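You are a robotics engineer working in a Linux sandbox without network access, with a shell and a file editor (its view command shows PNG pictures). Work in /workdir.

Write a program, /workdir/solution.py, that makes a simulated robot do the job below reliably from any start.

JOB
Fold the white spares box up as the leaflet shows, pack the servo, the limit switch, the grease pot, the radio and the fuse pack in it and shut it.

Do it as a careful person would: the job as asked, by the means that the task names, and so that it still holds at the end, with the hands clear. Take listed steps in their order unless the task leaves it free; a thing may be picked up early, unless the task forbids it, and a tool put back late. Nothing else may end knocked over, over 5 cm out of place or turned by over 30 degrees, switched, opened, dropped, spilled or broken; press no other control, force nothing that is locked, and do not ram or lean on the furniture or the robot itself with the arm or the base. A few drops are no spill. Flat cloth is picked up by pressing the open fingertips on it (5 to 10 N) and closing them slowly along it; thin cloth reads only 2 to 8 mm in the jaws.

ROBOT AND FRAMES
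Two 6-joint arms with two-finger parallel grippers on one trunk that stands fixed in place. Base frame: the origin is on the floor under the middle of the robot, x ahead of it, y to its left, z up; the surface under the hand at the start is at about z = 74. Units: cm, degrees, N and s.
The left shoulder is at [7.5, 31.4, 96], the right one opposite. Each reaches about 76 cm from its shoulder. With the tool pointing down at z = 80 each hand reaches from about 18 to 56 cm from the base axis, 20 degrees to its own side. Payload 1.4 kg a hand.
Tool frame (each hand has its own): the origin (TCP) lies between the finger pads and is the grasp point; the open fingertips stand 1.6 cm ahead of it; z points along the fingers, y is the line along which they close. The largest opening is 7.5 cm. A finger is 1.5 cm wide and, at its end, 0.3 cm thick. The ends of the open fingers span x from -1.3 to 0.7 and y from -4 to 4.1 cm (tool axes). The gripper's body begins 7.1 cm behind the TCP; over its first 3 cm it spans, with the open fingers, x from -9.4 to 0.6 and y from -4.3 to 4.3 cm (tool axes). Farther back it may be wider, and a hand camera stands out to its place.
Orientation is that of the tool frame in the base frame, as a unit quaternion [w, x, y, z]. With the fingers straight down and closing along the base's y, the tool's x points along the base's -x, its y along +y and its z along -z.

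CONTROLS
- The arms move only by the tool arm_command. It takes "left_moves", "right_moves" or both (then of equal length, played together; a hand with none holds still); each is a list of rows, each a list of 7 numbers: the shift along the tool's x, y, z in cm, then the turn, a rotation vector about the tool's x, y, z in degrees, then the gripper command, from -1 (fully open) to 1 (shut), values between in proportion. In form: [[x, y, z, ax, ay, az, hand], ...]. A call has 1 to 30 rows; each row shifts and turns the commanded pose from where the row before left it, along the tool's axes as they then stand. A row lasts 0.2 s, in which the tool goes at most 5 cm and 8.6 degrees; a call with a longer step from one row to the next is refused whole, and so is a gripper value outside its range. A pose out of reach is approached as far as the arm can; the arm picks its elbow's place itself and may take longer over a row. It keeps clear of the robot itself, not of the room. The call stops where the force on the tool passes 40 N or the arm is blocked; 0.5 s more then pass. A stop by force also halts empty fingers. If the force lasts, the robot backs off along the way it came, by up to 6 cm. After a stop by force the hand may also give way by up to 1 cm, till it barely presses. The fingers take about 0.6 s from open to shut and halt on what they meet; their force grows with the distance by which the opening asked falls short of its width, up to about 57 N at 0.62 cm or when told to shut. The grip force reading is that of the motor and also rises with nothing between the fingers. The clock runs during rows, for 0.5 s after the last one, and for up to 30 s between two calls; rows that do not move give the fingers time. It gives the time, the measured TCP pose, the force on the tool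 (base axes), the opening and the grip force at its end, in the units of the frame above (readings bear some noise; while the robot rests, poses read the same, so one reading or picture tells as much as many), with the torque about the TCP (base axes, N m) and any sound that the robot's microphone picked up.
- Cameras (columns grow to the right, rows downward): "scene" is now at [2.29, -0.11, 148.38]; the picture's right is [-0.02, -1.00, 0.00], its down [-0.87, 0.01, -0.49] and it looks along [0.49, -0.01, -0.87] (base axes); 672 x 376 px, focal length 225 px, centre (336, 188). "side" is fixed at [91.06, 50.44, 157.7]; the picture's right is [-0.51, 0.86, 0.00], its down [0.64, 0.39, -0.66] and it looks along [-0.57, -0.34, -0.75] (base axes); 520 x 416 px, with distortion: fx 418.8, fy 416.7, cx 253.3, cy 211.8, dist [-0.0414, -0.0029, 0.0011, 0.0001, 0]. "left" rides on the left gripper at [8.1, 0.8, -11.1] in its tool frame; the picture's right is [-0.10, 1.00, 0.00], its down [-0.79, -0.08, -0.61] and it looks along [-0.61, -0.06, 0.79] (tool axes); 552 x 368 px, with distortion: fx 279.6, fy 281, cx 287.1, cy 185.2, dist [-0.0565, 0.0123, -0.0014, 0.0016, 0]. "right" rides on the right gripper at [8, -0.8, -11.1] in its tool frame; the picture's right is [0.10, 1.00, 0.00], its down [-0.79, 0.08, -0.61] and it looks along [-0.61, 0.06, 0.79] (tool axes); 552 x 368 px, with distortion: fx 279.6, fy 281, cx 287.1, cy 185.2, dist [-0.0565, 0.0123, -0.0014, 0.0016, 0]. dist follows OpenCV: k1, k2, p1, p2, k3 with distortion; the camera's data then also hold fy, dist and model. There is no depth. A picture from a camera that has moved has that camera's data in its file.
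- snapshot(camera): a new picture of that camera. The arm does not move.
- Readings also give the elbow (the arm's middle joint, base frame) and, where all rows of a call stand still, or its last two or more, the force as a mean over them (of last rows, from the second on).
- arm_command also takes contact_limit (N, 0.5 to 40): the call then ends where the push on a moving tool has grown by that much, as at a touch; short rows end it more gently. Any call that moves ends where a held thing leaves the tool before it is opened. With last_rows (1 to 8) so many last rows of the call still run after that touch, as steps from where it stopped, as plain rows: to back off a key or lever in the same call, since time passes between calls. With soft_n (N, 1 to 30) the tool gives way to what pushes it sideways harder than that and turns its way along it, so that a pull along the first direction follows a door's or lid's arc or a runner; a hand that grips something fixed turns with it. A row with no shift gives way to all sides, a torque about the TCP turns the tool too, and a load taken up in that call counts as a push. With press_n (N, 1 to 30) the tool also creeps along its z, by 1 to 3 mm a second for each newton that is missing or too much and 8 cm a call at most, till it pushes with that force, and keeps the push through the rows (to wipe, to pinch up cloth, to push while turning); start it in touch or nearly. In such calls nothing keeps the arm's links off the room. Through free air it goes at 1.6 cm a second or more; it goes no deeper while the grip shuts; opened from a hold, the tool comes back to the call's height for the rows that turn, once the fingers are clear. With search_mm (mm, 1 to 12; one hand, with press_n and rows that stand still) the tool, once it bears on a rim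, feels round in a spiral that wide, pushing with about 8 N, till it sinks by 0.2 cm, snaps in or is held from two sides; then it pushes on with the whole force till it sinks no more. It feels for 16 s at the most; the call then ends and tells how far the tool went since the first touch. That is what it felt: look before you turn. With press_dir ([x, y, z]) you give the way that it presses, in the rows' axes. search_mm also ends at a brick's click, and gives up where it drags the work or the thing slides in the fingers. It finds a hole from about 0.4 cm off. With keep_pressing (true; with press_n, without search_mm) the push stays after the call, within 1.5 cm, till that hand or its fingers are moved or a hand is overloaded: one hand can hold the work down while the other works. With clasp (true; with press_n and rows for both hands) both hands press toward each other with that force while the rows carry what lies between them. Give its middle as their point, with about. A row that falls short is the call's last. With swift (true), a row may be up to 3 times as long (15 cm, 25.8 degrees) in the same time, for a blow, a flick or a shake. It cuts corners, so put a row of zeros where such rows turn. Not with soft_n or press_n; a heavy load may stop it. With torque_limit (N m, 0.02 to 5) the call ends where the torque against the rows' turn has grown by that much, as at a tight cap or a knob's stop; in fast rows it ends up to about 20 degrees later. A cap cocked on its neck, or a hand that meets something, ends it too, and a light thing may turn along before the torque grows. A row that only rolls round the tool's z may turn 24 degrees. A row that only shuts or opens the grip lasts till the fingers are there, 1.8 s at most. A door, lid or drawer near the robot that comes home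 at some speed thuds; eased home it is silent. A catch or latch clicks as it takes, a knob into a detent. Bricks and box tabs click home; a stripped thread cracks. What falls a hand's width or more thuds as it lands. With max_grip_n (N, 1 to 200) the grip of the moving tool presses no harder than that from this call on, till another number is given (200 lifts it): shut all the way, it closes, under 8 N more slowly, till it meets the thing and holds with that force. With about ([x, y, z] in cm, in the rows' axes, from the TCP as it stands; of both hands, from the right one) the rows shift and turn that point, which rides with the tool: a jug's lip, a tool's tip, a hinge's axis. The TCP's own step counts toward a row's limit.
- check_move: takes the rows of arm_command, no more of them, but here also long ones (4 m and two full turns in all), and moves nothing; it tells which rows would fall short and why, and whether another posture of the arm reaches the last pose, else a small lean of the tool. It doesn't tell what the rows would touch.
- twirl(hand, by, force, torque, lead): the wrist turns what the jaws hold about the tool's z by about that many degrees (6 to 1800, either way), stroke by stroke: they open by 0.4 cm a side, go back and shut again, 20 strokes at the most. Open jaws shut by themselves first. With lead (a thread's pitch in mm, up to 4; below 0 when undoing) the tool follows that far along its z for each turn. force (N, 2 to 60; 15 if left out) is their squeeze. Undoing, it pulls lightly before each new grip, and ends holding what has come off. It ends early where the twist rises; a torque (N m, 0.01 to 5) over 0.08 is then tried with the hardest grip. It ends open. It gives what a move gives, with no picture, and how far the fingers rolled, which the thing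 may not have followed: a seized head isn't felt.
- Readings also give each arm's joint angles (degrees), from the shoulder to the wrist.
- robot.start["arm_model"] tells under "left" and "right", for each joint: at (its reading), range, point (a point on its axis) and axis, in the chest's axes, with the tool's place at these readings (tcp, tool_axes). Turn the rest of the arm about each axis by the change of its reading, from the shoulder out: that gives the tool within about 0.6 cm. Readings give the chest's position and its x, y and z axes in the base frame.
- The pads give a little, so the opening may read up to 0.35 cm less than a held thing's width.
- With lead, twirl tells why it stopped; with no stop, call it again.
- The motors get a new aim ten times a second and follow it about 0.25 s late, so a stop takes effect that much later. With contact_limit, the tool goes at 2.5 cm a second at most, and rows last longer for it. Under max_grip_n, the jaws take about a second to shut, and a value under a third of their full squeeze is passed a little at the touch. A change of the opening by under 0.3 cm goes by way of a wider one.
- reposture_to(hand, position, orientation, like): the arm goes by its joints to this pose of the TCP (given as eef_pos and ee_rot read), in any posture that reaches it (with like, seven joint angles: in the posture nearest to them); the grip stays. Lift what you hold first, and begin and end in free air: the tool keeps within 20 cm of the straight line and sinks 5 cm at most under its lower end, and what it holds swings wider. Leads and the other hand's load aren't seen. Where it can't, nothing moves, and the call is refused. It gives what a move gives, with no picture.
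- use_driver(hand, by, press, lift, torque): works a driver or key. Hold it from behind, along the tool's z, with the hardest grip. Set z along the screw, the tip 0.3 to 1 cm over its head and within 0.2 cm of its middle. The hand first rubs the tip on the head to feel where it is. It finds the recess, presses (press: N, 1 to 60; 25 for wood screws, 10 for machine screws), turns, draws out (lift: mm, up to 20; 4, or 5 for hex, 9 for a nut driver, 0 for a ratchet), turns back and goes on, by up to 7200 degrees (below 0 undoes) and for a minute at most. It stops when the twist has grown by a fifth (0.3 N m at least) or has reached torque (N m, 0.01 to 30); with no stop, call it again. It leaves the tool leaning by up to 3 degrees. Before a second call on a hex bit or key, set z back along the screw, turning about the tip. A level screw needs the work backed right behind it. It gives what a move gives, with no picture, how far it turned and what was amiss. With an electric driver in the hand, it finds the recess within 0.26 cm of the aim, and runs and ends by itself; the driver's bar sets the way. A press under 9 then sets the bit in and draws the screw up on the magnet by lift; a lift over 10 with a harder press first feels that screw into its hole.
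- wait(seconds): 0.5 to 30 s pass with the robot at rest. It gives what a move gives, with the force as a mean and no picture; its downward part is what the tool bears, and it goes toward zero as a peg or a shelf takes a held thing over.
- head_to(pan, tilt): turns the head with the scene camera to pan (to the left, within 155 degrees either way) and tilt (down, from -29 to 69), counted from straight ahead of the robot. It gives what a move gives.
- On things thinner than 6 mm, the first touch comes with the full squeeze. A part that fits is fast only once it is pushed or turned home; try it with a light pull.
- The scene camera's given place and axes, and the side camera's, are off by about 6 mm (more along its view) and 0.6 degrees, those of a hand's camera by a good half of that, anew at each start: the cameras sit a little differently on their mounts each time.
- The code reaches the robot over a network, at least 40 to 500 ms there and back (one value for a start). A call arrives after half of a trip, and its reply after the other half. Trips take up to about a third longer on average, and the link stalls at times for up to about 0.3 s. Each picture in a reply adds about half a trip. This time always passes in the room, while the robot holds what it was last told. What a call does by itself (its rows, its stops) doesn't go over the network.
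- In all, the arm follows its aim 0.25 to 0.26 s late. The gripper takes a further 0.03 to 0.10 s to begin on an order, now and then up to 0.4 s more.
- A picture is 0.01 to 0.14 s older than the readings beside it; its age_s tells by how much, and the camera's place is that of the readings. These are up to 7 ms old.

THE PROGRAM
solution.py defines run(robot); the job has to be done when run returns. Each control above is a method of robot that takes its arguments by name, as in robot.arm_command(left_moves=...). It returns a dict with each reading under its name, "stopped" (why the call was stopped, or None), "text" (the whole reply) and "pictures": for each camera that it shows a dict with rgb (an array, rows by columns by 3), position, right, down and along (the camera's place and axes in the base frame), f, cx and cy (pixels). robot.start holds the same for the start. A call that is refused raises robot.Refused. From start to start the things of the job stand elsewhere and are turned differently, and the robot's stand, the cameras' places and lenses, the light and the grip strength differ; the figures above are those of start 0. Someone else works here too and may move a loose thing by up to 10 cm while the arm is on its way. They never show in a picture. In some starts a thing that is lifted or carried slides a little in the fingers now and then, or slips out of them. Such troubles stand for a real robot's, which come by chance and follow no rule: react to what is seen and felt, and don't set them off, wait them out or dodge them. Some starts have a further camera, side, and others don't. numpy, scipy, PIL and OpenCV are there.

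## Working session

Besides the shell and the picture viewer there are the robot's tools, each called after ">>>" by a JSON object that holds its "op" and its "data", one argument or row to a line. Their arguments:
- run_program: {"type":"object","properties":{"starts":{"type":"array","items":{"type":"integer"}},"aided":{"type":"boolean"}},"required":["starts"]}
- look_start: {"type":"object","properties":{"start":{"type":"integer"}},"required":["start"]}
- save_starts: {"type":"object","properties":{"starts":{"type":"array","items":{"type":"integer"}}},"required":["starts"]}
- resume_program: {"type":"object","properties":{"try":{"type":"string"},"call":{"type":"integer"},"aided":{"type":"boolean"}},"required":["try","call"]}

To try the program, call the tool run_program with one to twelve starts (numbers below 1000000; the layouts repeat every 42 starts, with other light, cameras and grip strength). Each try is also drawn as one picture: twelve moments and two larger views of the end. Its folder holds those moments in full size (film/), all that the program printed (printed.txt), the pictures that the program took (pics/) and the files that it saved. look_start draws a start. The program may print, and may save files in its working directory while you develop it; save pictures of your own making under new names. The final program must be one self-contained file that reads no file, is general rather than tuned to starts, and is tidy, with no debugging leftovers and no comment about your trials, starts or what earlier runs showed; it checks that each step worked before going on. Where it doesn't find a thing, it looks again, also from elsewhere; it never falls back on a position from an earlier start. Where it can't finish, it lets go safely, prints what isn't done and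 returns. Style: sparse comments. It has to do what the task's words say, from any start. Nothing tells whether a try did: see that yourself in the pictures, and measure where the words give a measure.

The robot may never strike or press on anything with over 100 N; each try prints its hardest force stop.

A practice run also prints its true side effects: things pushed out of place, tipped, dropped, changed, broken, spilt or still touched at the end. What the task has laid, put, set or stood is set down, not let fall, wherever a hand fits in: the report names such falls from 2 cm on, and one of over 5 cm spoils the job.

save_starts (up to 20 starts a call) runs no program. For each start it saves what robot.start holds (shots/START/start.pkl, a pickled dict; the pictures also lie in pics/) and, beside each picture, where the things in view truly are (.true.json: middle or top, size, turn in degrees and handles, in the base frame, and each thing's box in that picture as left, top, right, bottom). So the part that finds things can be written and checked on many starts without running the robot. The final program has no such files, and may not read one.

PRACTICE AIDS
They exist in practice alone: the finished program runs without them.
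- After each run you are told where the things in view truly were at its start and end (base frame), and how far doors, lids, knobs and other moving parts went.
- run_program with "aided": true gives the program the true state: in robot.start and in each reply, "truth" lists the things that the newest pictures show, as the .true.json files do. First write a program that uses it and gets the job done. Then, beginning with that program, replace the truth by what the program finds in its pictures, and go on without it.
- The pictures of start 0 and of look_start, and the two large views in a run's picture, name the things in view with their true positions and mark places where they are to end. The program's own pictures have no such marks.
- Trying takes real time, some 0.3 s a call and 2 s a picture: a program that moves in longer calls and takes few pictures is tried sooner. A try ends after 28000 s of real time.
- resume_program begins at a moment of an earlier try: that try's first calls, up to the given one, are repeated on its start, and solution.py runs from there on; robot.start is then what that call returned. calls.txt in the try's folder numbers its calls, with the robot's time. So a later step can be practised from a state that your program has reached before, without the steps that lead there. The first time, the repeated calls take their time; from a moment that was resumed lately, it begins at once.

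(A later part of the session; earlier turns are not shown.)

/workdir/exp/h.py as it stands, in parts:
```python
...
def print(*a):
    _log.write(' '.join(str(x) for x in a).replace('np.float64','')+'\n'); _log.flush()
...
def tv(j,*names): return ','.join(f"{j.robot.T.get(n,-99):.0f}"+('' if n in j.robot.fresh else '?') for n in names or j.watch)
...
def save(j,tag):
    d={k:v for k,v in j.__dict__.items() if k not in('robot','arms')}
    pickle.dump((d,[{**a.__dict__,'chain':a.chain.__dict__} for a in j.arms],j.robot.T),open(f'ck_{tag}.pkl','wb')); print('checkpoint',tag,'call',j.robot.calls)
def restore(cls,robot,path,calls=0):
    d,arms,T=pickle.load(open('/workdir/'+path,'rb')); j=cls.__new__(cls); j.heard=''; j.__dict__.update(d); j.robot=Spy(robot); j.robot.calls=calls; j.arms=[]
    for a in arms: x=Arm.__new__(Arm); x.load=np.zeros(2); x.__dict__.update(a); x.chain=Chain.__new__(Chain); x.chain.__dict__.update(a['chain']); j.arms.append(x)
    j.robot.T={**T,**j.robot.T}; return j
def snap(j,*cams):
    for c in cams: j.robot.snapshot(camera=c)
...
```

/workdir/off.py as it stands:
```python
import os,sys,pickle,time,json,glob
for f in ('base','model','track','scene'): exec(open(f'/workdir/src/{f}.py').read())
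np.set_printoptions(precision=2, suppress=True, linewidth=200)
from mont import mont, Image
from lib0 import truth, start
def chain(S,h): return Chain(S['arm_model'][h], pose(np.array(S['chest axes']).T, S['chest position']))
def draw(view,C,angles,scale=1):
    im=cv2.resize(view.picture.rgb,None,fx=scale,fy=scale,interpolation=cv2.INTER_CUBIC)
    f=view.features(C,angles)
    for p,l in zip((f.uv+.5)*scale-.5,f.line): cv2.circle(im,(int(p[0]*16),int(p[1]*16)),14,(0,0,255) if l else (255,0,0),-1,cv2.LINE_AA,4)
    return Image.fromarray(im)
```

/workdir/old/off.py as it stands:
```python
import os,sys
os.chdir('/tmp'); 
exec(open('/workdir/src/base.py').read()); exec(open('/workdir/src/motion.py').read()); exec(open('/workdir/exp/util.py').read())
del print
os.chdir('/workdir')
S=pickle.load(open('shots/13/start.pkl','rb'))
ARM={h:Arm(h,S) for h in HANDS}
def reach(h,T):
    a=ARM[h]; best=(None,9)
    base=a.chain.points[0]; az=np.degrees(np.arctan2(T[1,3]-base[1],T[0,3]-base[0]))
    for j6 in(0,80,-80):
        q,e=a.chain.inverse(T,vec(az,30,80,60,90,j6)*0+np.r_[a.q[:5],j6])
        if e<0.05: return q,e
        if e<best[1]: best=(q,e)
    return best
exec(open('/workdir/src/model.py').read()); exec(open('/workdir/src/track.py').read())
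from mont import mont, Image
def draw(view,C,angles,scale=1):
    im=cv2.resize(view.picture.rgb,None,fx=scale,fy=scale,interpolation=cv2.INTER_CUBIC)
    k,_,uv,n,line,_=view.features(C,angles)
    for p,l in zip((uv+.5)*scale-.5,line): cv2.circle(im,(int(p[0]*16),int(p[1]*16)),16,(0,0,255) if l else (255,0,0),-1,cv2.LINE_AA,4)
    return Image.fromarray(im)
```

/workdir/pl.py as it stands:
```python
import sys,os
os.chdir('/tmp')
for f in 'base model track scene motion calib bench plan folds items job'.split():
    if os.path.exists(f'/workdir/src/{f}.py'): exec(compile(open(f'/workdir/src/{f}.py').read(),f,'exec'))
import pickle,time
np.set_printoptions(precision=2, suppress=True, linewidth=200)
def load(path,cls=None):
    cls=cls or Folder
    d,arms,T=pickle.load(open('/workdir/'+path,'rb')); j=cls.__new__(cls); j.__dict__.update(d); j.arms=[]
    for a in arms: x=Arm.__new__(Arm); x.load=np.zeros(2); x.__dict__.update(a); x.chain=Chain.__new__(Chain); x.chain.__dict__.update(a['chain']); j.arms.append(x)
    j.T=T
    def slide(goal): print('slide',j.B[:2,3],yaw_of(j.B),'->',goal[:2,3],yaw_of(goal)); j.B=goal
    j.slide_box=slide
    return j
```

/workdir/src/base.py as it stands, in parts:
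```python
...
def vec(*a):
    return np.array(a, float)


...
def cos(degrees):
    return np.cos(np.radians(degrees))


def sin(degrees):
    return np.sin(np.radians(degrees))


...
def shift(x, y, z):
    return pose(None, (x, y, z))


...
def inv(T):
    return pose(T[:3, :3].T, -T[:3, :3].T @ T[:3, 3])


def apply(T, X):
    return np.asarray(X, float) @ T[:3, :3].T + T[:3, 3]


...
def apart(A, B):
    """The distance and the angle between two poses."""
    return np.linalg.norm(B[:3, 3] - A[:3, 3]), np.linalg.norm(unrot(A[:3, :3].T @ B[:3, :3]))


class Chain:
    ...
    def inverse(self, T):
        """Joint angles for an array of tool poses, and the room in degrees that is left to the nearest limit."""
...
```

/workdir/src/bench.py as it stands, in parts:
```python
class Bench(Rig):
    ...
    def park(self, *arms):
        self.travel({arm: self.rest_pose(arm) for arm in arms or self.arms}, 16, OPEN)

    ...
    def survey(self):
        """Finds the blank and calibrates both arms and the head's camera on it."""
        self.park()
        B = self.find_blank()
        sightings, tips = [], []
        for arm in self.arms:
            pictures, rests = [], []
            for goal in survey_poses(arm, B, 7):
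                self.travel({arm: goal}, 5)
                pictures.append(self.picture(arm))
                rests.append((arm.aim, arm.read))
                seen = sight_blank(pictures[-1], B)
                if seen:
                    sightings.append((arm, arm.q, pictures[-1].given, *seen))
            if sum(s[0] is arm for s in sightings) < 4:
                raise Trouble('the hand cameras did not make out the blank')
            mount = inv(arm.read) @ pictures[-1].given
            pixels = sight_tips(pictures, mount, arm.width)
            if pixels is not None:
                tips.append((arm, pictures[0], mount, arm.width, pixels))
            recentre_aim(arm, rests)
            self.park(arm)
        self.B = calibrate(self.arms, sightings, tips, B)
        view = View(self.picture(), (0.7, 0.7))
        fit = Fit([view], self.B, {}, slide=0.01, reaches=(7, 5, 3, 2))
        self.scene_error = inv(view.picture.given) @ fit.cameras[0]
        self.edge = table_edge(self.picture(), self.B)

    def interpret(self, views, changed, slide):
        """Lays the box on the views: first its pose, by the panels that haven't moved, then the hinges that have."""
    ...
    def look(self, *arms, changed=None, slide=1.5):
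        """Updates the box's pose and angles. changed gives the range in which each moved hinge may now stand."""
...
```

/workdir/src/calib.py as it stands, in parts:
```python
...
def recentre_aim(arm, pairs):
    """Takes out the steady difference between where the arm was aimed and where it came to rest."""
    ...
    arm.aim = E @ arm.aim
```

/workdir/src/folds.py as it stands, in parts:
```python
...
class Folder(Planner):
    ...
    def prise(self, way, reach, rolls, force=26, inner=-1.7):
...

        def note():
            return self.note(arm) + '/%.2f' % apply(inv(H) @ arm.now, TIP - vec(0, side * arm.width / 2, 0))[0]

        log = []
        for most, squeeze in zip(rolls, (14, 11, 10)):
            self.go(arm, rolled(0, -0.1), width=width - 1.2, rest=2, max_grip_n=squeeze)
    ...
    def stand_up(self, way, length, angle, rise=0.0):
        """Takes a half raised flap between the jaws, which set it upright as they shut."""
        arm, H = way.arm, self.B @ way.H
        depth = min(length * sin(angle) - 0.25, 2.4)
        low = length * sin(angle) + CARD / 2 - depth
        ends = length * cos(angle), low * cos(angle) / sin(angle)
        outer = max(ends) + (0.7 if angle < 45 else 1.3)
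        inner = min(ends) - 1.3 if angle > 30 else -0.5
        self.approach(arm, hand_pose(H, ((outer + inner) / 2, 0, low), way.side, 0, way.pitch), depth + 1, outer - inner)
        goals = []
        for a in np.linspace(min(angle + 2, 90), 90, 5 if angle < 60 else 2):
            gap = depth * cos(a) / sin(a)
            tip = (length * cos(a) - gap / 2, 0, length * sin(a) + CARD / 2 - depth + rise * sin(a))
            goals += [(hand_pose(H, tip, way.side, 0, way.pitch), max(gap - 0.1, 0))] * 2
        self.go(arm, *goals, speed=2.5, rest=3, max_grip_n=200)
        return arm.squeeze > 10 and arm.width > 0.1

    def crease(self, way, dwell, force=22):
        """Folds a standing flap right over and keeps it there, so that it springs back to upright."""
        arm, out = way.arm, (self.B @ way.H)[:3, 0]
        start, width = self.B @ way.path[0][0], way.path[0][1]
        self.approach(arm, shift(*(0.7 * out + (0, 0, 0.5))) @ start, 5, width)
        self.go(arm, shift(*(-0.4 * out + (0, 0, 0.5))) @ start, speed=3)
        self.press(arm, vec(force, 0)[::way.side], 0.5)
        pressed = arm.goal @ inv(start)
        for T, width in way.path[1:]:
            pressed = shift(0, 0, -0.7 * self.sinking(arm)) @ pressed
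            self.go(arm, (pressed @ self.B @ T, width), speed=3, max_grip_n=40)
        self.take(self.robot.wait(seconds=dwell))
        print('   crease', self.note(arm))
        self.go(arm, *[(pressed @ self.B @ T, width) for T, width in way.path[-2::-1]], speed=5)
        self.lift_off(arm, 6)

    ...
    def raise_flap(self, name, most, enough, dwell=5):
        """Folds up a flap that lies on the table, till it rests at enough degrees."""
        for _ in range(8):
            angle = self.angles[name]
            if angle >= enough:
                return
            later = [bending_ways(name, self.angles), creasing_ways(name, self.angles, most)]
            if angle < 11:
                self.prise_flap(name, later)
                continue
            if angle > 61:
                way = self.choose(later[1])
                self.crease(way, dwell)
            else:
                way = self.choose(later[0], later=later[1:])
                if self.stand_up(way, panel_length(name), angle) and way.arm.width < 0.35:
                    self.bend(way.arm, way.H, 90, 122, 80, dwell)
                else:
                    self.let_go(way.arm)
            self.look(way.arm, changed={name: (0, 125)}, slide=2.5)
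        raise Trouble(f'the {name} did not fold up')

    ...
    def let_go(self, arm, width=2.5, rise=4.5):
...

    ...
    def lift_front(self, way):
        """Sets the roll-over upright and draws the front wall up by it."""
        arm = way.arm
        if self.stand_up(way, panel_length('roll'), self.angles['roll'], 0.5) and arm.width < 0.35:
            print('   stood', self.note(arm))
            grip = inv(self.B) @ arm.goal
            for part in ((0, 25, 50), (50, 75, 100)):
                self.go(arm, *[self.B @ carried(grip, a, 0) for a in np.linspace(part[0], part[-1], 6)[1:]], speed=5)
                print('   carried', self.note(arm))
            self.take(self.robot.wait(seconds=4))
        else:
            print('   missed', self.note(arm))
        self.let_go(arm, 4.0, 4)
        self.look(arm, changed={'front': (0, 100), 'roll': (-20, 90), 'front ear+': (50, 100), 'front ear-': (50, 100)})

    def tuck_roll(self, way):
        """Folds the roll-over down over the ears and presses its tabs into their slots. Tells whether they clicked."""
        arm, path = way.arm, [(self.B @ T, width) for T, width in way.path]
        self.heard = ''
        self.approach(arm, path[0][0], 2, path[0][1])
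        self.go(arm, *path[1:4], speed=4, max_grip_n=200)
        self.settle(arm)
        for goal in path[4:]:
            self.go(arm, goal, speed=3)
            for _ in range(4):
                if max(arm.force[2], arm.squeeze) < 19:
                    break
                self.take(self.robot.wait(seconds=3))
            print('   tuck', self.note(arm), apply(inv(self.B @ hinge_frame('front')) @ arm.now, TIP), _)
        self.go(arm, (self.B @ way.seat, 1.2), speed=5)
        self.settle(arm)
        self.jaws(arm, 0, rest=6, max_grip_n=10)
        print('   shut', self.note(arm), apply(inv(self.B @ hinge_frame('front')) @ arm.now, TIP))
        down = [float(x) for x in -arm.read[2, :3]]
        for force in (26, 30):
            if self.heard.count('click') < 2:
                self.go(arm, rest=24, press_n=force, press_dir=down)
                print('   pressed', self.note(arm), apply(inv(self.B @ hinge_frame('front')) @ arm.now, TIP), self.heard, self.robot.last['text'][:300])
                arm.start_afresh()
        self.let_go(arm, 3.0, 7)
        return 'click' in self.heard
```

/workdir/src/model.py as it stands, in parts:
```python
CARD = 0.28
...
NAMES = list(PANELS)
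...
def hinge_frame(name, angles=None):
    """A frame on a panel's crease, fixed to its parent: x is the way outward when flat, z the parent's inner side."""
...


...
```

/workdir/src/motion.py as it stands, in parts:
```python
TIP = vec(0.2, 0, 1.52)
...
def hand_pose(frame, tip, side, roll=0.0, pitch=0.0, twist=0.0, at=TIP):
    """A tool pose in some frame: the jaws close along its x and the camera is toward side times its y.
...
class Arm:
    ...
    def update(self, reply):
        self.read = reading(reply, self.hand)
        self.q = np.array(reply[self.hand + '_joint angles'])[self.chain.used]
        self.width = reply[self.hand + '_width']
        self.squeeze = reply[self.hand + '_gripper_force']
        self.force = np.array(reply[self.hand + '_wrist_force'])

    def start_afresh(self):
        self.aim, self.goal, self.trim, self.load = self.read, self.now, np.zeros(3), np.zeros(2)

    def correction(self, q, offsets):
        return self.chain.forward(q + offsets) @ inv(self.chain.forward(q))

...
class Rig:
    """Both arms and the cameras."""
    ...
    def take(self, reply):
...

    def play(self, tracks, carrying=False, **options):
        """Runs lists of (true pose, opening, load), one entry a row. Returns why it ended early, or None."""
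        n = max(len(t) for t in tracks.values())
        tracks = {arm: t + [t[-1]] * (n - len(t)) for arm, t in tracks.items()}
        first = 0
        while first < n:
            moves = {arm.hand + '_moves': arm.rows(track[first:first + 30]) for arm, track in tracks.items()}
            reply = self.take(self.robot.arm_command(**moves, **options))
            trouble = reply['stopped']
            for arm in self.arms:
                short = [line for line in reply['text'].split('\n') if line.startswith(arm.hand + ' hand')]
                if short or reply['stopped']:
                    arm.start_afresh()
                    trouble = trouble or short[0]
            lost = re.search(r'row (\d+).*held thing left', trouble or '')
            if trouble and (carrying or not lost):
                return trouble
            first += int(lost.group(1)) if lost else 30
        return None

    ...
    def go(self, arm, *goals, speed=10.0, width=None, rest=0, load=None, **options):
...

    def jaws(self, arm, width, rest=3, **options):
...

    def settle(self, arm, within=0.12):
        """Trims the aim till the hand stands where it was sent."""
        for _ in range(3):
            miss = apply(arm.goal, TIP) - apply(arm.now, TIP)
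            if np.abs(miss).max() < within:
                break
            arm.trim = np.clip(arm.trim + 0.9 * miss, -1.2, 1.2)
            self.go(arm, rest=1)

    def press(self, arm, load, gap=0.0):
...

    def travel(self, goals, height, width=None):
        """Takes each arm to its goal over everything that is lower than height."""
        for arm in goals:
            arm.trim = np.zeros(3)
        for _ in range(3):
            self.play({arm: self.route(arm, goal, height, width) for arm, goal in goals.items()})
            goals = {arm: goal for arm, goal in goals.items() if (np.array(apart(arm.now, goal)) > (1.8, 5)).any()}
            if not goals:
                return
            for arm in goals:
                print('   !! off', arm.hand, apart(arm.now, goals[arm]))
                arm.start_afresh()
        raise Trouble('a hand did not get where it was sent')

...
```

>>> {"op": "resume_program", "data": {
  "try": "050_start13",
  "call": 484,
  "aided": true
}}

```text
start 13: the program ran to its end; ended at 1035 s after 151 calls; force stops 0; side effects: none; picture: runs/053_start13/film.png
truly, at the start (base frame, cm): white spares box middle [41.7, 1.5, 74.1], turned 18.0 degrees; servo middle [62.0, -21.9, 75.0], turned 0.0 degrees; white spares box inside top [41.7, 1.7, 74.3], turned 18.0 degrees; limit switch middle [46.9, -24.4, 74.9], turned -113.0 degrees; grease pot middle [27.3, -25.6, 75.2], turned -82.0 degrees; radio middle [28.4, 48.6, 75.0], turned -118.0 degrees; fuse pack middle [50.3, 37.4, 75.1], turned 163.0 degrees; white spares box left front ear middle [34.8, -13.0, 74.1], turned to -0.0 degrees (shut 90.0, open 0.0); white spares box wall top middle [46.1, -12.2, 74.1], turned to -0.0 degrees (shut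 90.0, open 0.0); white spares box inner wall middle [47.0, -14.8, 74.1], turned to 0.0 degrees (shut 90.0, open 0.0); white spares box front wall middle [45.3, -9.5, 74.1], turned to -0.0 degrees (shut 90.0, open 0.0); white spares box left side middle [31.2, -1.8, 74.1], turned to 0.0 degrees (shut 90.0, open 0.0); line sensor middle [34.0, -36.5, 75.8], turned -90.0 degrees; long spacer middle [45.0, -36.4, 76.3], turned -90.0 degrees; white spares box lid flap middle [31.6, 33.3, 74.1], turned to 0.0 degrees (shut 90.0, open 0.0); white spares box right front ear middle [55.9, -6.3, 74.1], turned to -0.0 degrees (shut 90.0, open 0.0)
truly, at the end (base frame, cm): white spares box middle [32.5, 1.9, 74.2], turned -15.0 degrees; servo middle [62.0, -21.9, 75.0], turned 0.0 degrees; white spares box inside top [32.6, 2.1, 74.3], turned -15.0 degrees; limit switch middle [46.9, -24.4, 74.9], turned -113.0 degrees; grease pot middle [27.3, -25.6, 75.2], turned -82.0 degrees; radio middle [28.4, 48.6, 75.0], turned -118.0 degrees; fuse pack middle [50.3, 38.0, 75.1], turned 169.0 degrees; white spares box right lid wing middle [47.4, 21.9, 75.7], turned to 53.8 degrees (shut 90.0, open 0.0); white spares box lid middle [38.3, 23.9, 74.1], turned to 0.0 degrees (shut 90.0, open 0.0); white spares box right back ear middle [40.8, 9.6, 76.7], turned to 74.7 degrees (shut 90.0, open 0.0); white spares box back wall middle [35.5, 13.1, 74.2], turned to -0.1 degrees (shut 90.0, open 0.0); white spares box lid flap middle [41.0, 34.2, 74.2], turned to 0.7 degrees (shut 90.0, open 0.0); white spares box left back ear middle [29.0, 13.2, 76.7], turned to 64.1 degrees (shut 90.0, open 0.0); white spares box left lid wing middle [28.6, 26.8, 74.2], turned to 1.1 degrees (shut 90.0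, open 0.0); white spares box right side middle [41.0, -0.3, 76.6], turned to 88.6 degrees (shut 90.0, open 0.0); battery cell middle [33.5, -48.0, 75.7], turned -90.0 degrees
truly, parts that move: white spares box left front ear turns from 90 (shut) to 0 (open) degrees: -0 at the start, -0 to 91.7 on the way, 89.6 at the end; white spares box wall top turns from 90 (shut) to 0 (open) degrees: -0 at the start, -0 to 79.5 on the way, 77.7 at the end; white spares box inner wall turns from 90 (shut) to 0 (open) degrees: 0 at the start, 0 to 120.9 on the way, 101.2 at the end; white spares box front wall turns from 90 (shut) to 0 (open) degrees: -0 at the start, -0 to 90.5 on the way, 89.6 at the end; white spares box left side turns from 90 (shut) to 0 (open) degrees: 0 at the start, 0 to 88.8 on the way, 88.6 at the end; white spares box lid flap turns from 90 (shut) to 0 (open) degrees: 0 at the start, 0 to 0.8 on the way, 0.7 at the end; white spares box right front ear turns from 90 (shut) to 0 (open) degrees: -0 at the start, -0 to 91.8 on the way, 89.6 at the end; white spares box back wall turns from 90 (shut) to 0 (open) degrees: -0.1 at the start, -0.2 to 3.3 on the way, -0.1 at the end
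```

```bash
cd /workdir; ./lg
```

```text
/workdir/runs/053_start13
   tuck 83,31,68,88,80/1/4.97/2 [-1.56 -4.59  5.  ] 0
   tuck 84,31,68,88,80/1/4.80/2 [-1.67 -4.51  4.93] 0
   tuck 85,31,68,90,80/1/4.64/1 [-1.77 -4.52  4.76] 0
   tuck 87,27,75,92,81/2/4.36/2 [-1.81 -4.52  4.54] 0
   tuck 86,29,77,90,81/0/4.17/2 [-1.71 -4.49  4.36] 0
   tuck 88,31,78,90,82/1/3.91/2 [-1.71 -4.48  4.3 ] 0
   tuck 90,31,84,92,82/1/3.38/4 [-1.64 -4.5   4.16] 0
   tuck 88,33,90,89,83/0/3.19/2 [-1.43 -4.48  3.9 ] 0
   tuck 88,34,95,89,84/2/2.89/5 [-1.32 -4.58  3.61] 0
   !! 502 stopped in row 1 (right hand): the held thing left the tool; the commanded pose is now the measured one []
   tuck 88,35,99,89,84/4/2.72/2 [-1.24 -4.56  3.47] 0
   tuck 89,38,105,89,85/6/2.32/12 [-1.06 -4.71  3.13] 0
   tuck 89,45,110,90,86/4/1.94/6 [-0.9  -4.78  2.78] 0
   tuck 90,50,113,90,87/7/1.57/7 [-0.71 -4.78  2.7 ] 0
   !! 506 stopped in row 2 (right hand): the held thing left the tool; the commanded pose is now the measured one []
   tuck 90,52,116,90,88/2/1.45/2 [-0.56 -4.8   2.65] 0
   tuck 90,53,120,90,88/3/1.15/0 [-0.48 -4.74  2.68] 0
   shut 90,56,121,90,88/11/0.95/0 [-0.26 -4.69  3.35]
   ♪ 512 ['heard: click, click']
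   pressed 90,80,101,90,88/11/0.94/26 [-0.08 -4.92  2.31] click, click time: 846.0
left_eef_pos: [47.81, 13.77, 75.96]
left_ee_rot: [-0.008, 0.251, 0.961, -0.113]
left_wrist_force: [0.6, -0.2, 0.3]
left_mean force: [0.76, 0.0, 0.5]
left_wrist_torque: [0.02, 0.03, 0.01]
left_width: 0.0
left_gripper_force: 35.8
left_joint angles: [17.6, 62.5, 0.0, 61.0, 56.8, 77.0, -11.7
   !! off right ((2.2119365579727615), (1.9039053866737725))
[518 858s] look   B=(40.3,1.4,-26.1) true(41.1,1.3,-27) share 0.59
checkpoint front call 518
   slid [36.34  1.42] -20.085376262270866 [36.29  1.35] -20.292129678447136
[528 871s] look left  B=(36.4,1.3,-20.1) true(37.3,1.3,-21) share 0.50
   pinch |1,0,-0/15/5.02/27/-1.49 8,0,-0/13/4.96/26/-1.50/-0.0 15,0,-0/12/4.92/29/-1.56/-0.0 23,0,-0/9/4.86/29/-1.62/-0.1 30,0,-0/13/4.80/28/-1.67/-0.2 10,0,-0/0/5.41/24/-1.41 |10,0,-0/9/4.94/25/-1.46 16,0,-0/8/4.90/26/-1.48/0.0 23,0,-0/8/4.82/28/-1.50/0.0 30,0,-0/9/4.74/28/-1.60/0.0 36,0,-0/9/4.66/29/-1.69/-0.1 44,0,-0/8/4.61/2
[553 912s] look left wing+ B=(36.3,1.4,-20.1) true(37.2,1.3,-21) wing+=24/21 share 0.48
[563 925s] look left wing+ B=(33.5,2.4,-19.3) true(34.2,2.4,-20) wing+=24/23 share 0.53
[572 938s] look left wing+ B=(31.0,3.4,-18.9) true(31.9,3.3,-19) wing+=28/26 share 0.59
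   bent 122,0,-0/52/0.18/9
   !! 580 None left hand out of reach, approached as far as the arm can: row 1 (row 1: the arm can't take that pose from this posture; short by 0.0 cm and 4.0 degrees)
[583 960s] look left wing+ B=(32.0,3.2,-17.5) true(33.0,3.1,-18) wing+=71/71 share 0.56
   crease 57,0,-0/0/2.93/20
[607 998s] look left wing+ B=(33.3,3.2,-22.1) true(34.2,3.0,-23) wing+=60/57 share 0.57
[617 1010s] look left wing+ B=(32.9,3.0,-20.1) true(33.8,2.8,-21) wing+=56/56 share 0.58
[626 1022s] look left wing+ B=(32.4,2.5,-17.3) true(33.3,2.4,-18) wing+=55/55 share 0.54
[635 1034s] look left wing+ B=(31.6,2.0,-14.1) true(32.5,1.9,-15) wing+=54/54 share 0.57
STOP Trouble the wing+ did not fold up
```

```bash
cd /workdir; python3 lk.py runs/053_start13/look_{553,563,583,607}.pkl; sed -n '554,572p;584,617p' <(grep -v '^#' runs/053_start13/calls.txt) | cut -c1-110 | head -5; head -3 runs/053_start13/calls.txt | cut -c1-200
```

```text
554 915.1 s arm_command
555 916.4 s arm_command
556 917.2 s arm_command
557 918.0 s arm_command
558 918.9 s arm_command
1 3.4 s arm_command
2 4.7 s head_to
3 4.8 s snapshot
```

View /workdir/v/a.png

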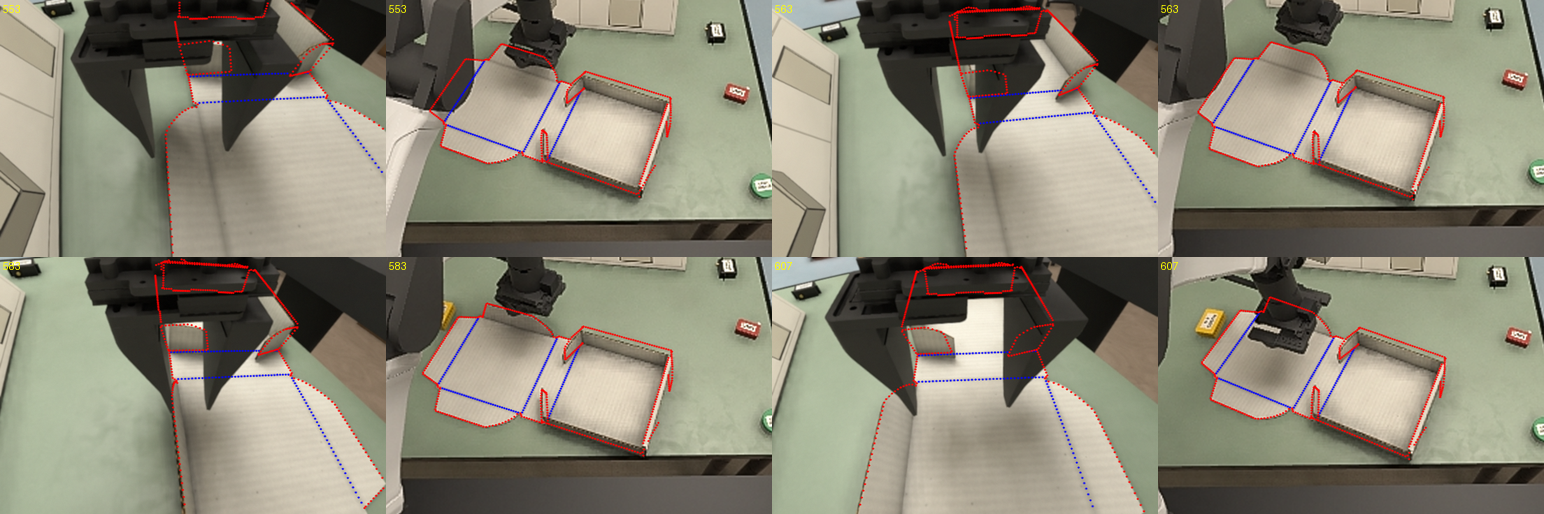

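```bash
cd /workdir; cat > /tmp/t.py <<'EOF'
exec(open('/workdir/pl.py').read())
j=load('runs/053_start13/ck_front.pkl'); L,R=j.arms
D=pickle.load(open('/workdir/runs/053_start13/data.pkl','rb'))
looks={int(f[-7:-4]):pickle.load(open(f,'rb')) for f in __import__('glob').glob('/workdir/runs/053_start13/look_*.pkl')}
for c,hand,aim,read,q,F,tq,st in D:
    if hand=='left' and (554<=c<=561 or 584<=c<=592 or 608<=c<=616):
        B=looks[min(k for k in looks if k>=c)]['B']; H=B@hinge_frame('wing+')
        now=L.correction(q,L.offsets)@read; a=L.correction(q,L.offsets)@aim
        print(c,apply(inv(H)@now,TIP),apply(inv(H)@a,TIP),(inv(H)@now)[:3,2],(inv(H)@now)[:3,1],F,q.round())
EOF
python3 /tmp/t.py
```

```text
554 [ 1.91 -0.85  3.19] [ 2.01 -0.8   2.84] [-0.  0. -1.] [ 1. -0. -0.] [-0.9  0.1  3.3] [ 20.  57.  62.  58.  91. -92.]
555 [ 1.91 -0.9   0.79] [ 2.01 -0.8   0.41] [-0.  0. -1.] [ 1. -0. -0.] [-0.4  0.1  2.8] [ 20.  60.  63.  55.  91. -92.]
556 [ 1.91 -0.81  0.27] [ 2.11 -0.71  0.07] [-0.01  0.   -1.  ] [ 1.    0.   -0.01] [-8.8  3.   2. ] [ 20.  60.  63.  54.  91. -92.]
557 [ 2.17 -0.7   0.34] [ 2.22 -0.71  0.2 ] [ 0.  0. -1.] [1. 0. 0.] [-11.5   2.9   2.5] [ 20.  60.  62.  54.  91. -92.]
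558 [ 2.14 -0.78  0.34] [ 2.09 -0.8   0.28] [-0.  0. -1.] [ 1.  0. -0.] [ 4.5 -2.2  0.4] [ 20.  60.  63.  54.  91. -92.]
559 [-0.5  -0.81  2.55] [ 0.08 -0.78  2.8 ] [-0.03  0.   -1.  ] [ 1.    0.   -0.03] [ 9.  -2.2 -0.9] [ 20.  53.  71.  54.  91. -92.]
560 [-0.25 -0.81  2.58] [ 0.07 -0.79  2.79] [-0.01  0.   -1.  ] [ 1.    0.   -0.01] [ 9.  -3.3 -2.2] [ 20.  53.  72.  53.  91. -92.]
561 [ 0.24 -0.88  7.  ] [ 0.08 -0.79  7.29] [ 0.01  0.   -1.  ] [ 1.   -0.    0.01] [ 1.7 -0.7 -2.9] [ 20.  49.  68.  59.  91. -92.]
584 [-2.69 -0.87  5.47] [-1.23 -0.77  5.83] [ 0.01  0.   -1.  ] [ 1.   -0.01  0.01] [-0.6 -0.3  3. ] [ 19.  33. 101.  43.  91. -91.]
585 [-2.69 -0.84  0.49] [-1.23 -0.77  0.83] [ 0.02  0.   -1.  ] [ 1.   -0.01  0.02] [-0.3  0.2  4.4] [ 19.  39. 104.  33.  91. -91.]
586 [-1.08 -0.85  0.72] [ 0.04 -0.73  1.16] [ 0.03  0.   -1.  ] [ 1.   -0.01  0.03] [-5.8  1.   2.5] [ 19.  40. 100.  34.  91. -91.]
587 [-1.17 -0.83  0.73] [-0.09 -0.69  1.31] [ 0.03  0.   -1.  ] [ 1.   -0.01  0.03] [ 2.8 -1.   0.1] [ 19.  40. 100.  35.  91. -91.]
588 [-1.41 -0.81  0.69] [-0.13 -0.66  1.44] [ 0.02  0.   -1.  ] [ 1.   -0.01  0.02] [-0.2 -0.9 -3.5] [ 19.  40. 100.  35.  91. -91.]
589 [-2.87 -0.82  0.69] [-1.23 -0.65  1.44] [ 0.01  0.   -1.  ] [ 1.   -0.01  0.01] [ 6.2 -2.4 -2.7] [ 19.  39. 104.  34.  91. -91.]
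590 [-2.65 -0.81  0.44] [-1.25 -0.67  0.79] [ 0.02  0.   -1.  ] [ 1.   -0.    0.02] [0.5 0.7 2.8] [ 19.  39. 104.  33.  91. -91.]
591 [-2.97 -1.11 -0.36] [-1.83 -2.03 -0.95] [ 0.01 -0.01 -1.  ] [ 1.   -0.01  0.01] [-1.1 -0.4 23.1] [ 19.  40. 104.  32.  90. -91.]
592 [-3.05 -1.05 -0.13] [-2.23 -2.03 -0.68] [ 0.08 -0.01 -1.  ] [ 1.   -0.    0.08] [ 1.6 -2.5 21.1] [ 19.  37. 110.  26.  90. -91.]
608 [-0.08 -1.2   4.26] [ 1.42 -0.77  4.77] [-0.01 -0.01 -1.  ] [ 1.    0.01 -0.01] [-0.2  0.2  2.3] [ 19.  45.  82.  50.  91. -94.]
609 [ 0.43 -1.04  1.05] [ 1.42 -0.78  1.37] [ 0.01  0.   -1.  ] [1.   0.   0.01] [ 0.1 -0.8  4.2] [ 19.  49.  84.  44.  91. -94.]
610 [ 1.22 -0.84  1.26] [ 2.34 -0.55  1.67] [ 0.01 -0.   -1.  ] [1.   0.01 0.01] [-7.3  1.1  3.1] [ 19.  50.  80.  46.  91. -94.]
611 [ 1.19 -0.79  1.35] [ 2.54 -0.51  1.81] [ 0. -0. -1.] [1.   0.01 0.  ] [-8.9  1.9  2.3] [ 19.  50.  79.  47.  91. -94.]
612 [ 1.44 -0.85  1.44] [ 2.66 -0.56  1.87] [ 0.01  0.   -1.  ] [1.   0.01 0.01] [-8.   2.4  3.4] [ 19.  51.  79.  47.  91. -94.]
613 [-0.17 -0.77  1.69] [ 1.24 -0.55  2.42] [-0. -0. -1.] [ 1.  0. -0.] [ 6.5 -4.5 -0.7] [ 19.  48.  84.  46.  91. -95.]
614 [-0.45 -0.84  1.62] [ 1.24 -0.54  2.41] [-0.01 -0.   -1.  ] [ 1.    0.   -0.01] [ 6.4 -4.1 -0.2] [ 19.  47.  85.  45.  91. -95.]
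615 [ 0.05 -0.86  5.9 ] [ 1.25 -0.54  6.91] [ 0.01  0.   -1.  ] [1.   0.   0.01] [ 1.1  0.4 -3.7] [ 19.  43.  82.  52.  91. -95.]
```

```bash
cd /workdir; python3 - <<'EOF'
import re
s=open('src/motion.py').read()
s=s.replace("""        self.q = np.array(reply[self.hand + '_joint angles'])[self.chain.used]
""","""        self.joints = reply[self.hand + '_joint angles']
        self.q = np.array(self.joints)[self.chain.used]
""")
s=s.replace("""np.zeros(3), np.zeros(2)

    def correction""","""np.zeros(3), np.zeros(2)
        self.unsure = True

    def correction""")
s=s.replace("""                if short or reply['stopped']:
                    arm.start_afresh()
                    trouble = trouble or short[0]
""","""                if reply['stopped'] or short and (np.array(apart(arm.aim, arm.read)) > (2, 5)).any():
                    arm.start_afresh()
                    trouble = trouble or short[0]
                arm.unsure |= bool(short)
""")
s=s.replace("""        for arm in goals:
            arm.trim = np.zeros(3)
        for _ in range(3):
            self.play(""","""        for _ in range(3):
            for arm in goals:
                arm.trim = np.zeros(3)
                if arm.unsure:
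                    self.pin_aim(arm)
            self.play(""")
s=s.replace("                print('   !! off', arm.hand, apart(arm.now, goals[arm]))\n","")
s=s.replace("""    def travel(self""",'''    def pin_aim(self, arm):
        """Rows are steps from the commanded pose; after a stop this makes that pose known again."""
        arm.start_afresh()
        x, y, z, w = map(float, Rotation.from_matrix(arm.aim[:3, :3]).as_quat())
        try:
            self.take(self.robot.reposture_to(hand=arm.hand, position=arm.aim[:3, 3].tolist(), orientation=[w, x, y, z],
                                              like=list(arm.joints)))
            arm.unsure = False
        except self.robot.Refused as e:
            print('REFUSED', e)

    def travel(self''')
open('src/motion.py','w').write(s)

s=open('src/folds.py').read()
a=s.index("        goals = []\n        for a in np.linspace(min(angle + 2"); b=s.index("    def crease(self")
s=s[:a]+'''        self.jaws(arm, 0, rest=3, max_grip_n=9)
        tips = [((length - depth / sin(a) / 2) * cos(a), 0, (length + rise) * sin(a) + CARD / 2 - depth)
                for a in np.linspace(angle, 90, 5)[1:]]
        self.go(arm, *[hand_pose(H, tip, way.side, 0, way.pitch) for tip in tips], speed=2.5, max_grip_n=22)
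        self.jaws(arm, 0, rest=2, max_grip_n=200)
        return arm.squeeze > 10 and 0.1 < arm.width < 0.4

'''+s[b:]
s=s.replace(" and way.arm.width < 0.35:",":").replace(" and arm.width < 0.35:",":")
s=s.replace("shift(*(0.7 * out + (0, 0, 0.5))) @ start, 5, width)","shift(*(1.8 * out + (0, 0, 0.5))) @ start, 5, width)")
# drop the debugging prints
s=s.replace("""        def note():
            return self.note(arm) + '/%.2f' % apply(inv(H) @ arm.now, TIP - vec(0, side * arm.width / 2, 0))[0]

        log = []
""","")
s=re.sub(r"\n *log\.append\(.*","",s)
s=re.sub(r"\n *print\('   (pinch|crease|bent|slid|tuck|shut|pressed|stood|carried).*","",s)
s=s.replace("""        else:
            print('   missed', self.note(arm))
""","")
s=s.replace("""        for force in (26, 30):
            if self.heard.count('click') < 2:
                self.go(arm, rest=24, press_n=force, press_dir=down)
                arm.start_afresh()
""","""        for _ in range(3):
            clicked = 'click' in self.heard
            self.go(arm, rest=24, press_n=30, press_dir=down)
            arm.start_afresh()
            if clicked:
                break
""")
open('src/folds.py','w').write(s)

s=open('exp/h.py').read()
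s=s.replace("x.load=np.zeros(2); x.__dict__.update(a)","x.load=np.zeros(2); x.unsure=True; x.__dict__.update(a)")
a=s.index("DATA=[]")
s=s[:a]+'''import sys
_trace=open('trace.txt','w')
_take=Rig.take
def _take2(j,reply):
    before=[a.read for a in j.arms]; widths=[a.width for a in j.arms]
    _take(j,reply)
    f=sys._getframe(1); names=[]
    while f and len(names)<2:
        if f.f_code.co_name not in ('play','go','jaws','<lambda>','run'): names.append(f.f_code.co_name)
        f=f.f_back
    s=f"{j.robot.calls} {'<'.join(names)[:22]:22s} {tv(j)}"
    for a,b,w in zip(j.arms,before,widths):
        if apart(a.read,b)[0]>0.02 or abs(a.width-w)>0.02 or abs(a.force[2])>7:
            F=getattr(j,'frame',None); F=(j.B if j.B is not None else np.eye(4))@(np.eye(4) if F is None else F)
            p=apply(inv(F)@a.now,TIP); e=p-apply(inv(F)@a.goal,TIP)
            s+=f" |{a.hand[0]} p{p[0]:.1f},{p[1]:.1f},{p[2]:.2f} e{e[0]:.1f},{e[1]:.1f},{e[2]:.1f} w{a.width:.2f} g{a.squeeze:.0f} F"+','.join(f'{x:.0f}' for x in a.force@F[:3,:3])
    _trace.write(s+(' STOP' if reply.get('stopped') else '')+' '+(reply.get('heard') or '')+'\\n'); _trace.flush()
    return reply
Rig.take=_take2
'''
open('exp/h.py','w').write(s)
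EOF
sed -i 's/x.load=np.zeros(2); x.__dict__/x.load=np.zeros(2); x.unsure=True; x.__dict__/' pl.py
cat src/calib.py | sed -n 1,200p | grep -n -A12 "def recentre_aim"; grep -n "print\|self.note" src/*.py
python3 - <<'EOF'
exec(open('/workdir/lk.py').read().split("if __name__")[0])
for p in ('518','553','607'):
    j,vs,d=load(f'/workdir/runs/053_start13/look_{p}.pkl'); fit=j.interpret(vs,d['changed'],d['slide'])
    print(' '.join(f'{n}:{g}/{e}' for n,g,e in zip(NAMES,fit.good,fit.expected)))
EOF
```

```text
84:def recentre_aim(arm, pairs):
85-    """Takes out the steady difference between where the arm was aimed and where it came to rest."""
86-    E = pose(rot(np.mean([unrot(read[:3, :3] @ aim[:3, :3].T) for aim, read in pairs], 0)))
87-    E[:3, 3] = np.mean([read[:3, 3] - apply(E, aim[:3, 3]) for aim, read in pairs], 0)
88-    arm.aim = E @ arm.aim
src/folds.py:131:        return max(4.0, 2 + footprint(self.angles)[:, 2].max())
src/motion.py:240:            print('REFUSED', e)
src/plan.py:25:def footprint(angles):
src/plan.py:45:        P = apply(self.B, footprint({}))
src/plan.py:77:        rim = footprint(self.angles)
src/scene.py:7:    """The box's footprint on a grid."""
floor:0/1 front:3/5 roll:36/36 inner:40/40 back:15/15 lid:8/8 flap:47/47 side+:0/42 front ear+:7/19 back ear+:5/31 wing+:42/42 side-:0/39 front ear-:3/30 back ear-:2/31 wing-:42/42
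floor:0/3 front:0/0 roll:36/36 inner:0/0 back:36/38 lid:8/10 flap:3/4 side+:0/43 front ear+:7/28 back ear+:6/44 wing+:33/37 side-:0/39 front ear-:4/12 back ear-:7/53 wing-:54/54
floor:0/1 front:0/0 roll:36/36 inner:0/0 back:22/23 lid:7/7 flap:44/44 side+:0/42 front ear+:10/28 back ear+:16/63 wing+:27/30 side-:0/32 front ear-:6/8 back ear-:2/33 wing-:71/75
```

```bash
cd /workdir; python3 - <<'EOF'
s=open('src/calib.py').read()
s=s[:s.index("def recentre_aim")].rstrip()+'\n'
open('src/calib.py','w').write(s)
s=open('src/bench.py').read()
s=s.replace("rests.append((arm.aim, arm.read))","rests.append(arm.q - arm.chain.inverse(arm.aim)[0])")
s=s.replace("            recentre_aim(arm, rests)\n","            print('sag', np.array(rests), np.mean(rests, 0))\n")
open('src/bench.py','w').write(s)
s=open('src/folds.py').read()
s=s.replace("""        self.let_go(arm, 3.0, 7)
        return 'click' in self.heard""","""        self.let_go(arm, 3.0, 7)
        if 'click' in self.heard:
            self.angles.update({'front': 90, 'roll': 180, 'side+': 89, 'side-': 89, 'front ear+': 90, 'front ear-': 90})
        return 'click' in self.heard""")
open('src/folds.py','w').write(s)
EOF
cat > exp/e27.py <<'EOF'
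@guarded
def run(robot):
    j=restore(Folder,robot,'runs/053_start13/ck_front.pkl',518); L,R=j.arms
    for a in j.arms: a.update(j.robot.last); a.busy=False
    j.angles.update({'front': 90, 'roll': 180, 'side+': 89, 'side-': 89, 'front ear+': 90, 'front ear-': 90})
    j.look(slide=2.5); print(j.robot.T['front'],j.robot.T['top'])
    todo=['wing+','wing-','flap']
    for n in todo:
        j.watch=(n,'lid','back'); j.frame=hinge_frame(n); j.raise_flap(n,160,84)
        save(j,n)
    j.park(); j.look(); snap(j,'side'); save(j,'flaps')
EOF
./b2 exp/e27.py
```

```text
(no output)
```

>>> {"op": "resume_program", "data": {
  "try": "053_start13",
  "call": 518,
  "aided": true
}}

```text
start 13: the program ran to its end; ended at 1232 s after 235 calls; force stops 0; side effects: none; picture: runs/054_start13/film.png
truly, at the start (base frame, cm): white spares box middle [41.7, 1.5, 74.1], turned 18.0 degrees; servo middle [62.0, -21.9, 75.0], turned 0.0 degrees; white spares box inside top [41.7, 1.7, 74.3], turned 18.0 degrees; limit switch middle [46.9, -24.4, 74.9], turned -113.0 degrees; grease pot middle [27.3, -25.6, 75.2], turned -82.0 degrees; radio middle [28.4, 48.6, 75.0], turned -118.0 degrees; fuse pack middle [50.3, 37.4, 75.1], turned 163.0 degrees; white spares box left front ear middle [34.8, -13.0, 74.1], turned to -0.0 degrees (shut 90.0, open 0.0); white spares box wall top middle [46.1, -12.2, 74.1], turned to -0.0 degrees (shut 90.0, open 0.0); white spares box inner wall middle [47.0, -14.8, 74.1], turned to 0.0 degrees (shut 90.0, open 0.0); white spares box front wall middle [45.3, -9.5, 74.1], turned to -0.0 degrees (shut 90.0, open 0.0); white spares box left side middle [31.2, -1.8, 74.1], turned to 0.0 degrees (shut 90.0, open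 0.0); line sensor middle [34.0, -36.5, 75.8], turned -90.0 degrees; long spacer middle [45.0, -36.4, 76.3], turned -90.0 degrees; white spares box lid flap middle [31.6, 33.3, 74.1], turned to 0.0 degrees (shut 90.0, open 0.0); white spares box right front ear middle [55.9, -6.3, 74.1], turned to -0.0 degrees (shut 90.0, open 0.0)
truly, at the end (base frame, cm): white spares box middle [34.1, 2.2, 74.2], turned -28.0 degrees; servo middle [62.0, -21.9, 75.0], turned 0.0 degrees; white spares box inside top [34.1, 2.3, 74.3], turned -28.0 degrees; limit switch middle [46.9, -24.4, 74.9], turned -113.0 degrees; grease pot middle [27.3, -25.6, 75.2], turned -82.0 degrees; radio middle [28.4, 48.6, 75.0], turned -118.0 degrees; fuse pack middle [50.3, 37.9, 75.1], turned 168.0 degrees; white spares box left lid wing middle [36.1, 27.2, 74.7], turned to 17.6 degrees (shut 90.0, open 0.0); white spares box lid middle [44.7, 22.2, 74.1], turned to 0.0 degrees (shut 90.0, open 0.0); white spares box left back ear middle [33.3, 13.9, 76.7], turned to 64.1 degrees (shut 90.0, open 0.0); white spares box back wall middle [39.5, 12.4, 74.2], turned to -0.0 degrees (shut 90.0, open 0.0); white spares box lid flap middle [49.8, 31.6, 74.2], turned to 0.8 degrees (shut 90.0, open 0.0); white spares box right lid wing middle [52.2, 18.6, 76.1], turned to 86.3 degrees (shut 90.0, open 0.0); white spares box right back ear middle [43.8, 7.8, 76.6], turned to 74.7 degrees (shut 90.0, open 0.0); white spares box left side middle [26.4, 6.3, 76.6], turned to 88.6 degrees (shut 90.0, open 0.0); battery cell middle [33.5, -48.0, 75.7], turned -90.0 degrees
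truly, parts that move: white spares box left front ear turns from 90 (shut) to 0 (open) degrees: -0 at the start, -0 to 91.7 on the way, 89.6 at the end; white spares box wall top turns from 90 (shut) to 0 (open) degrees: -0 at the start, -0 to 79.5 on the way, 77.9 at the end; white spares box inner wall turns from 90 (shut) to 0 (open) degrees: 0 at the start, 0 to 120.9 on the way, 101 at the end; white spares box front wall turns from 90 (shut) to 0 (open) degrees: -0 at the start, -0 to 90.5 on the way, 89.6 at the end; white spares box left side turns from 90 (shut) to 0 (open) degrees: 0 at the start, 0 to 88.8 on the way, 88.6 at the end; white spares box lid flap turns from 90 (shut) to 0 (open) degrees: 0 at the start, 0 to 0.9 on the way, 0.8 at the end; white spares box right front ear turns from 90 (shut) to 0 (open) degrees: -0 at the start, -0 to 91.8 on the way, 89.6 at the end; white spares box back wall turns from 90 (shut) to 0 (open) degrees: -0.1 at the start, -0.2 to 1.3 on the way, -0 at the end
```

```bash
cd /workdir; ./lg
```

```text
/workdir/runs/054_start13
[519 858s] look   B=(40.3,1.4,-26.2) true(41.1,1.3,-27) share 0.54
89.6 77.9
[530 874s] look right  B=(37.0,1.4,-21.0) true(38.0,1.1,-22) share 0.65
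[559 921s] look left wing+ B=(37.1,1.3,-20.7) true(37.8,1.1,-21) wing+=24/22 share 0.52
[569 938s] look left wing+ B=(34.4,2.4,-20.7) true(35.2,2.3,-21) wing+=27/24 share 0.62
[580 956s] look left wing+ B=(31.9,3.3,-20.2) true(32.8,3.2,-21) wing+=31/29 share 0.63
[595 985s] look left wing+ B=(32.7,3.5,-20.7) true(33.7,3.3,-21) wing+=70/71 share 0.55
[617 1019s] look left wing+ B=(32.7,3.5,-20.0) true(33.5,3.3,-21) wing+=81/80 share 0.56
[640 1052s] look left wing+ B=(32.5,3.3,-19.5) true(33.4,3.2,-20) wing+=86/86 share 0.58
checkpoint wing+ call 640
[666 1092s] look left wing- B=(30.1,3.5,-20.6) true(33.4,3.2,-20) wing+=87/86 wing-=56/22 share 0.51
[676 1107s] look left wing- B=(30.3,3.4,-22.2) true(33.6,2.8,-22) wing+=87/86 wing-=60/18 share 0.54
[686 1121s] look left wing- B=(30.4,3.3,-23.3) true(33.6,2.8,-22) wing+=87/86 wing-=51/18 share 0.52
[696 1135s] look left wing- B=(30.6,3.0,-25.1) true(33.7,2.5,-24) wing+=87/86 wing-=52/17 share 0.53
[707 1150s] look left wing- B=(30.8,3.0,-26.5) true(33.9,2.4,-26) wing+=88/86 wing-=53/17 share 0.56
[720 1173s] look left wing- B=(31.1,3.4,-26.7) true(34.0,2.2,-27) wing+=88/86 wing-=70/17 share 0.45
[742 1212s] look left wing- B=(31.2,2.9,-27.9) true(34.1,2.2,-28) wing+=87/86 wing-=60/18 share 0.47
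STOP Trouble the box was not made out
```

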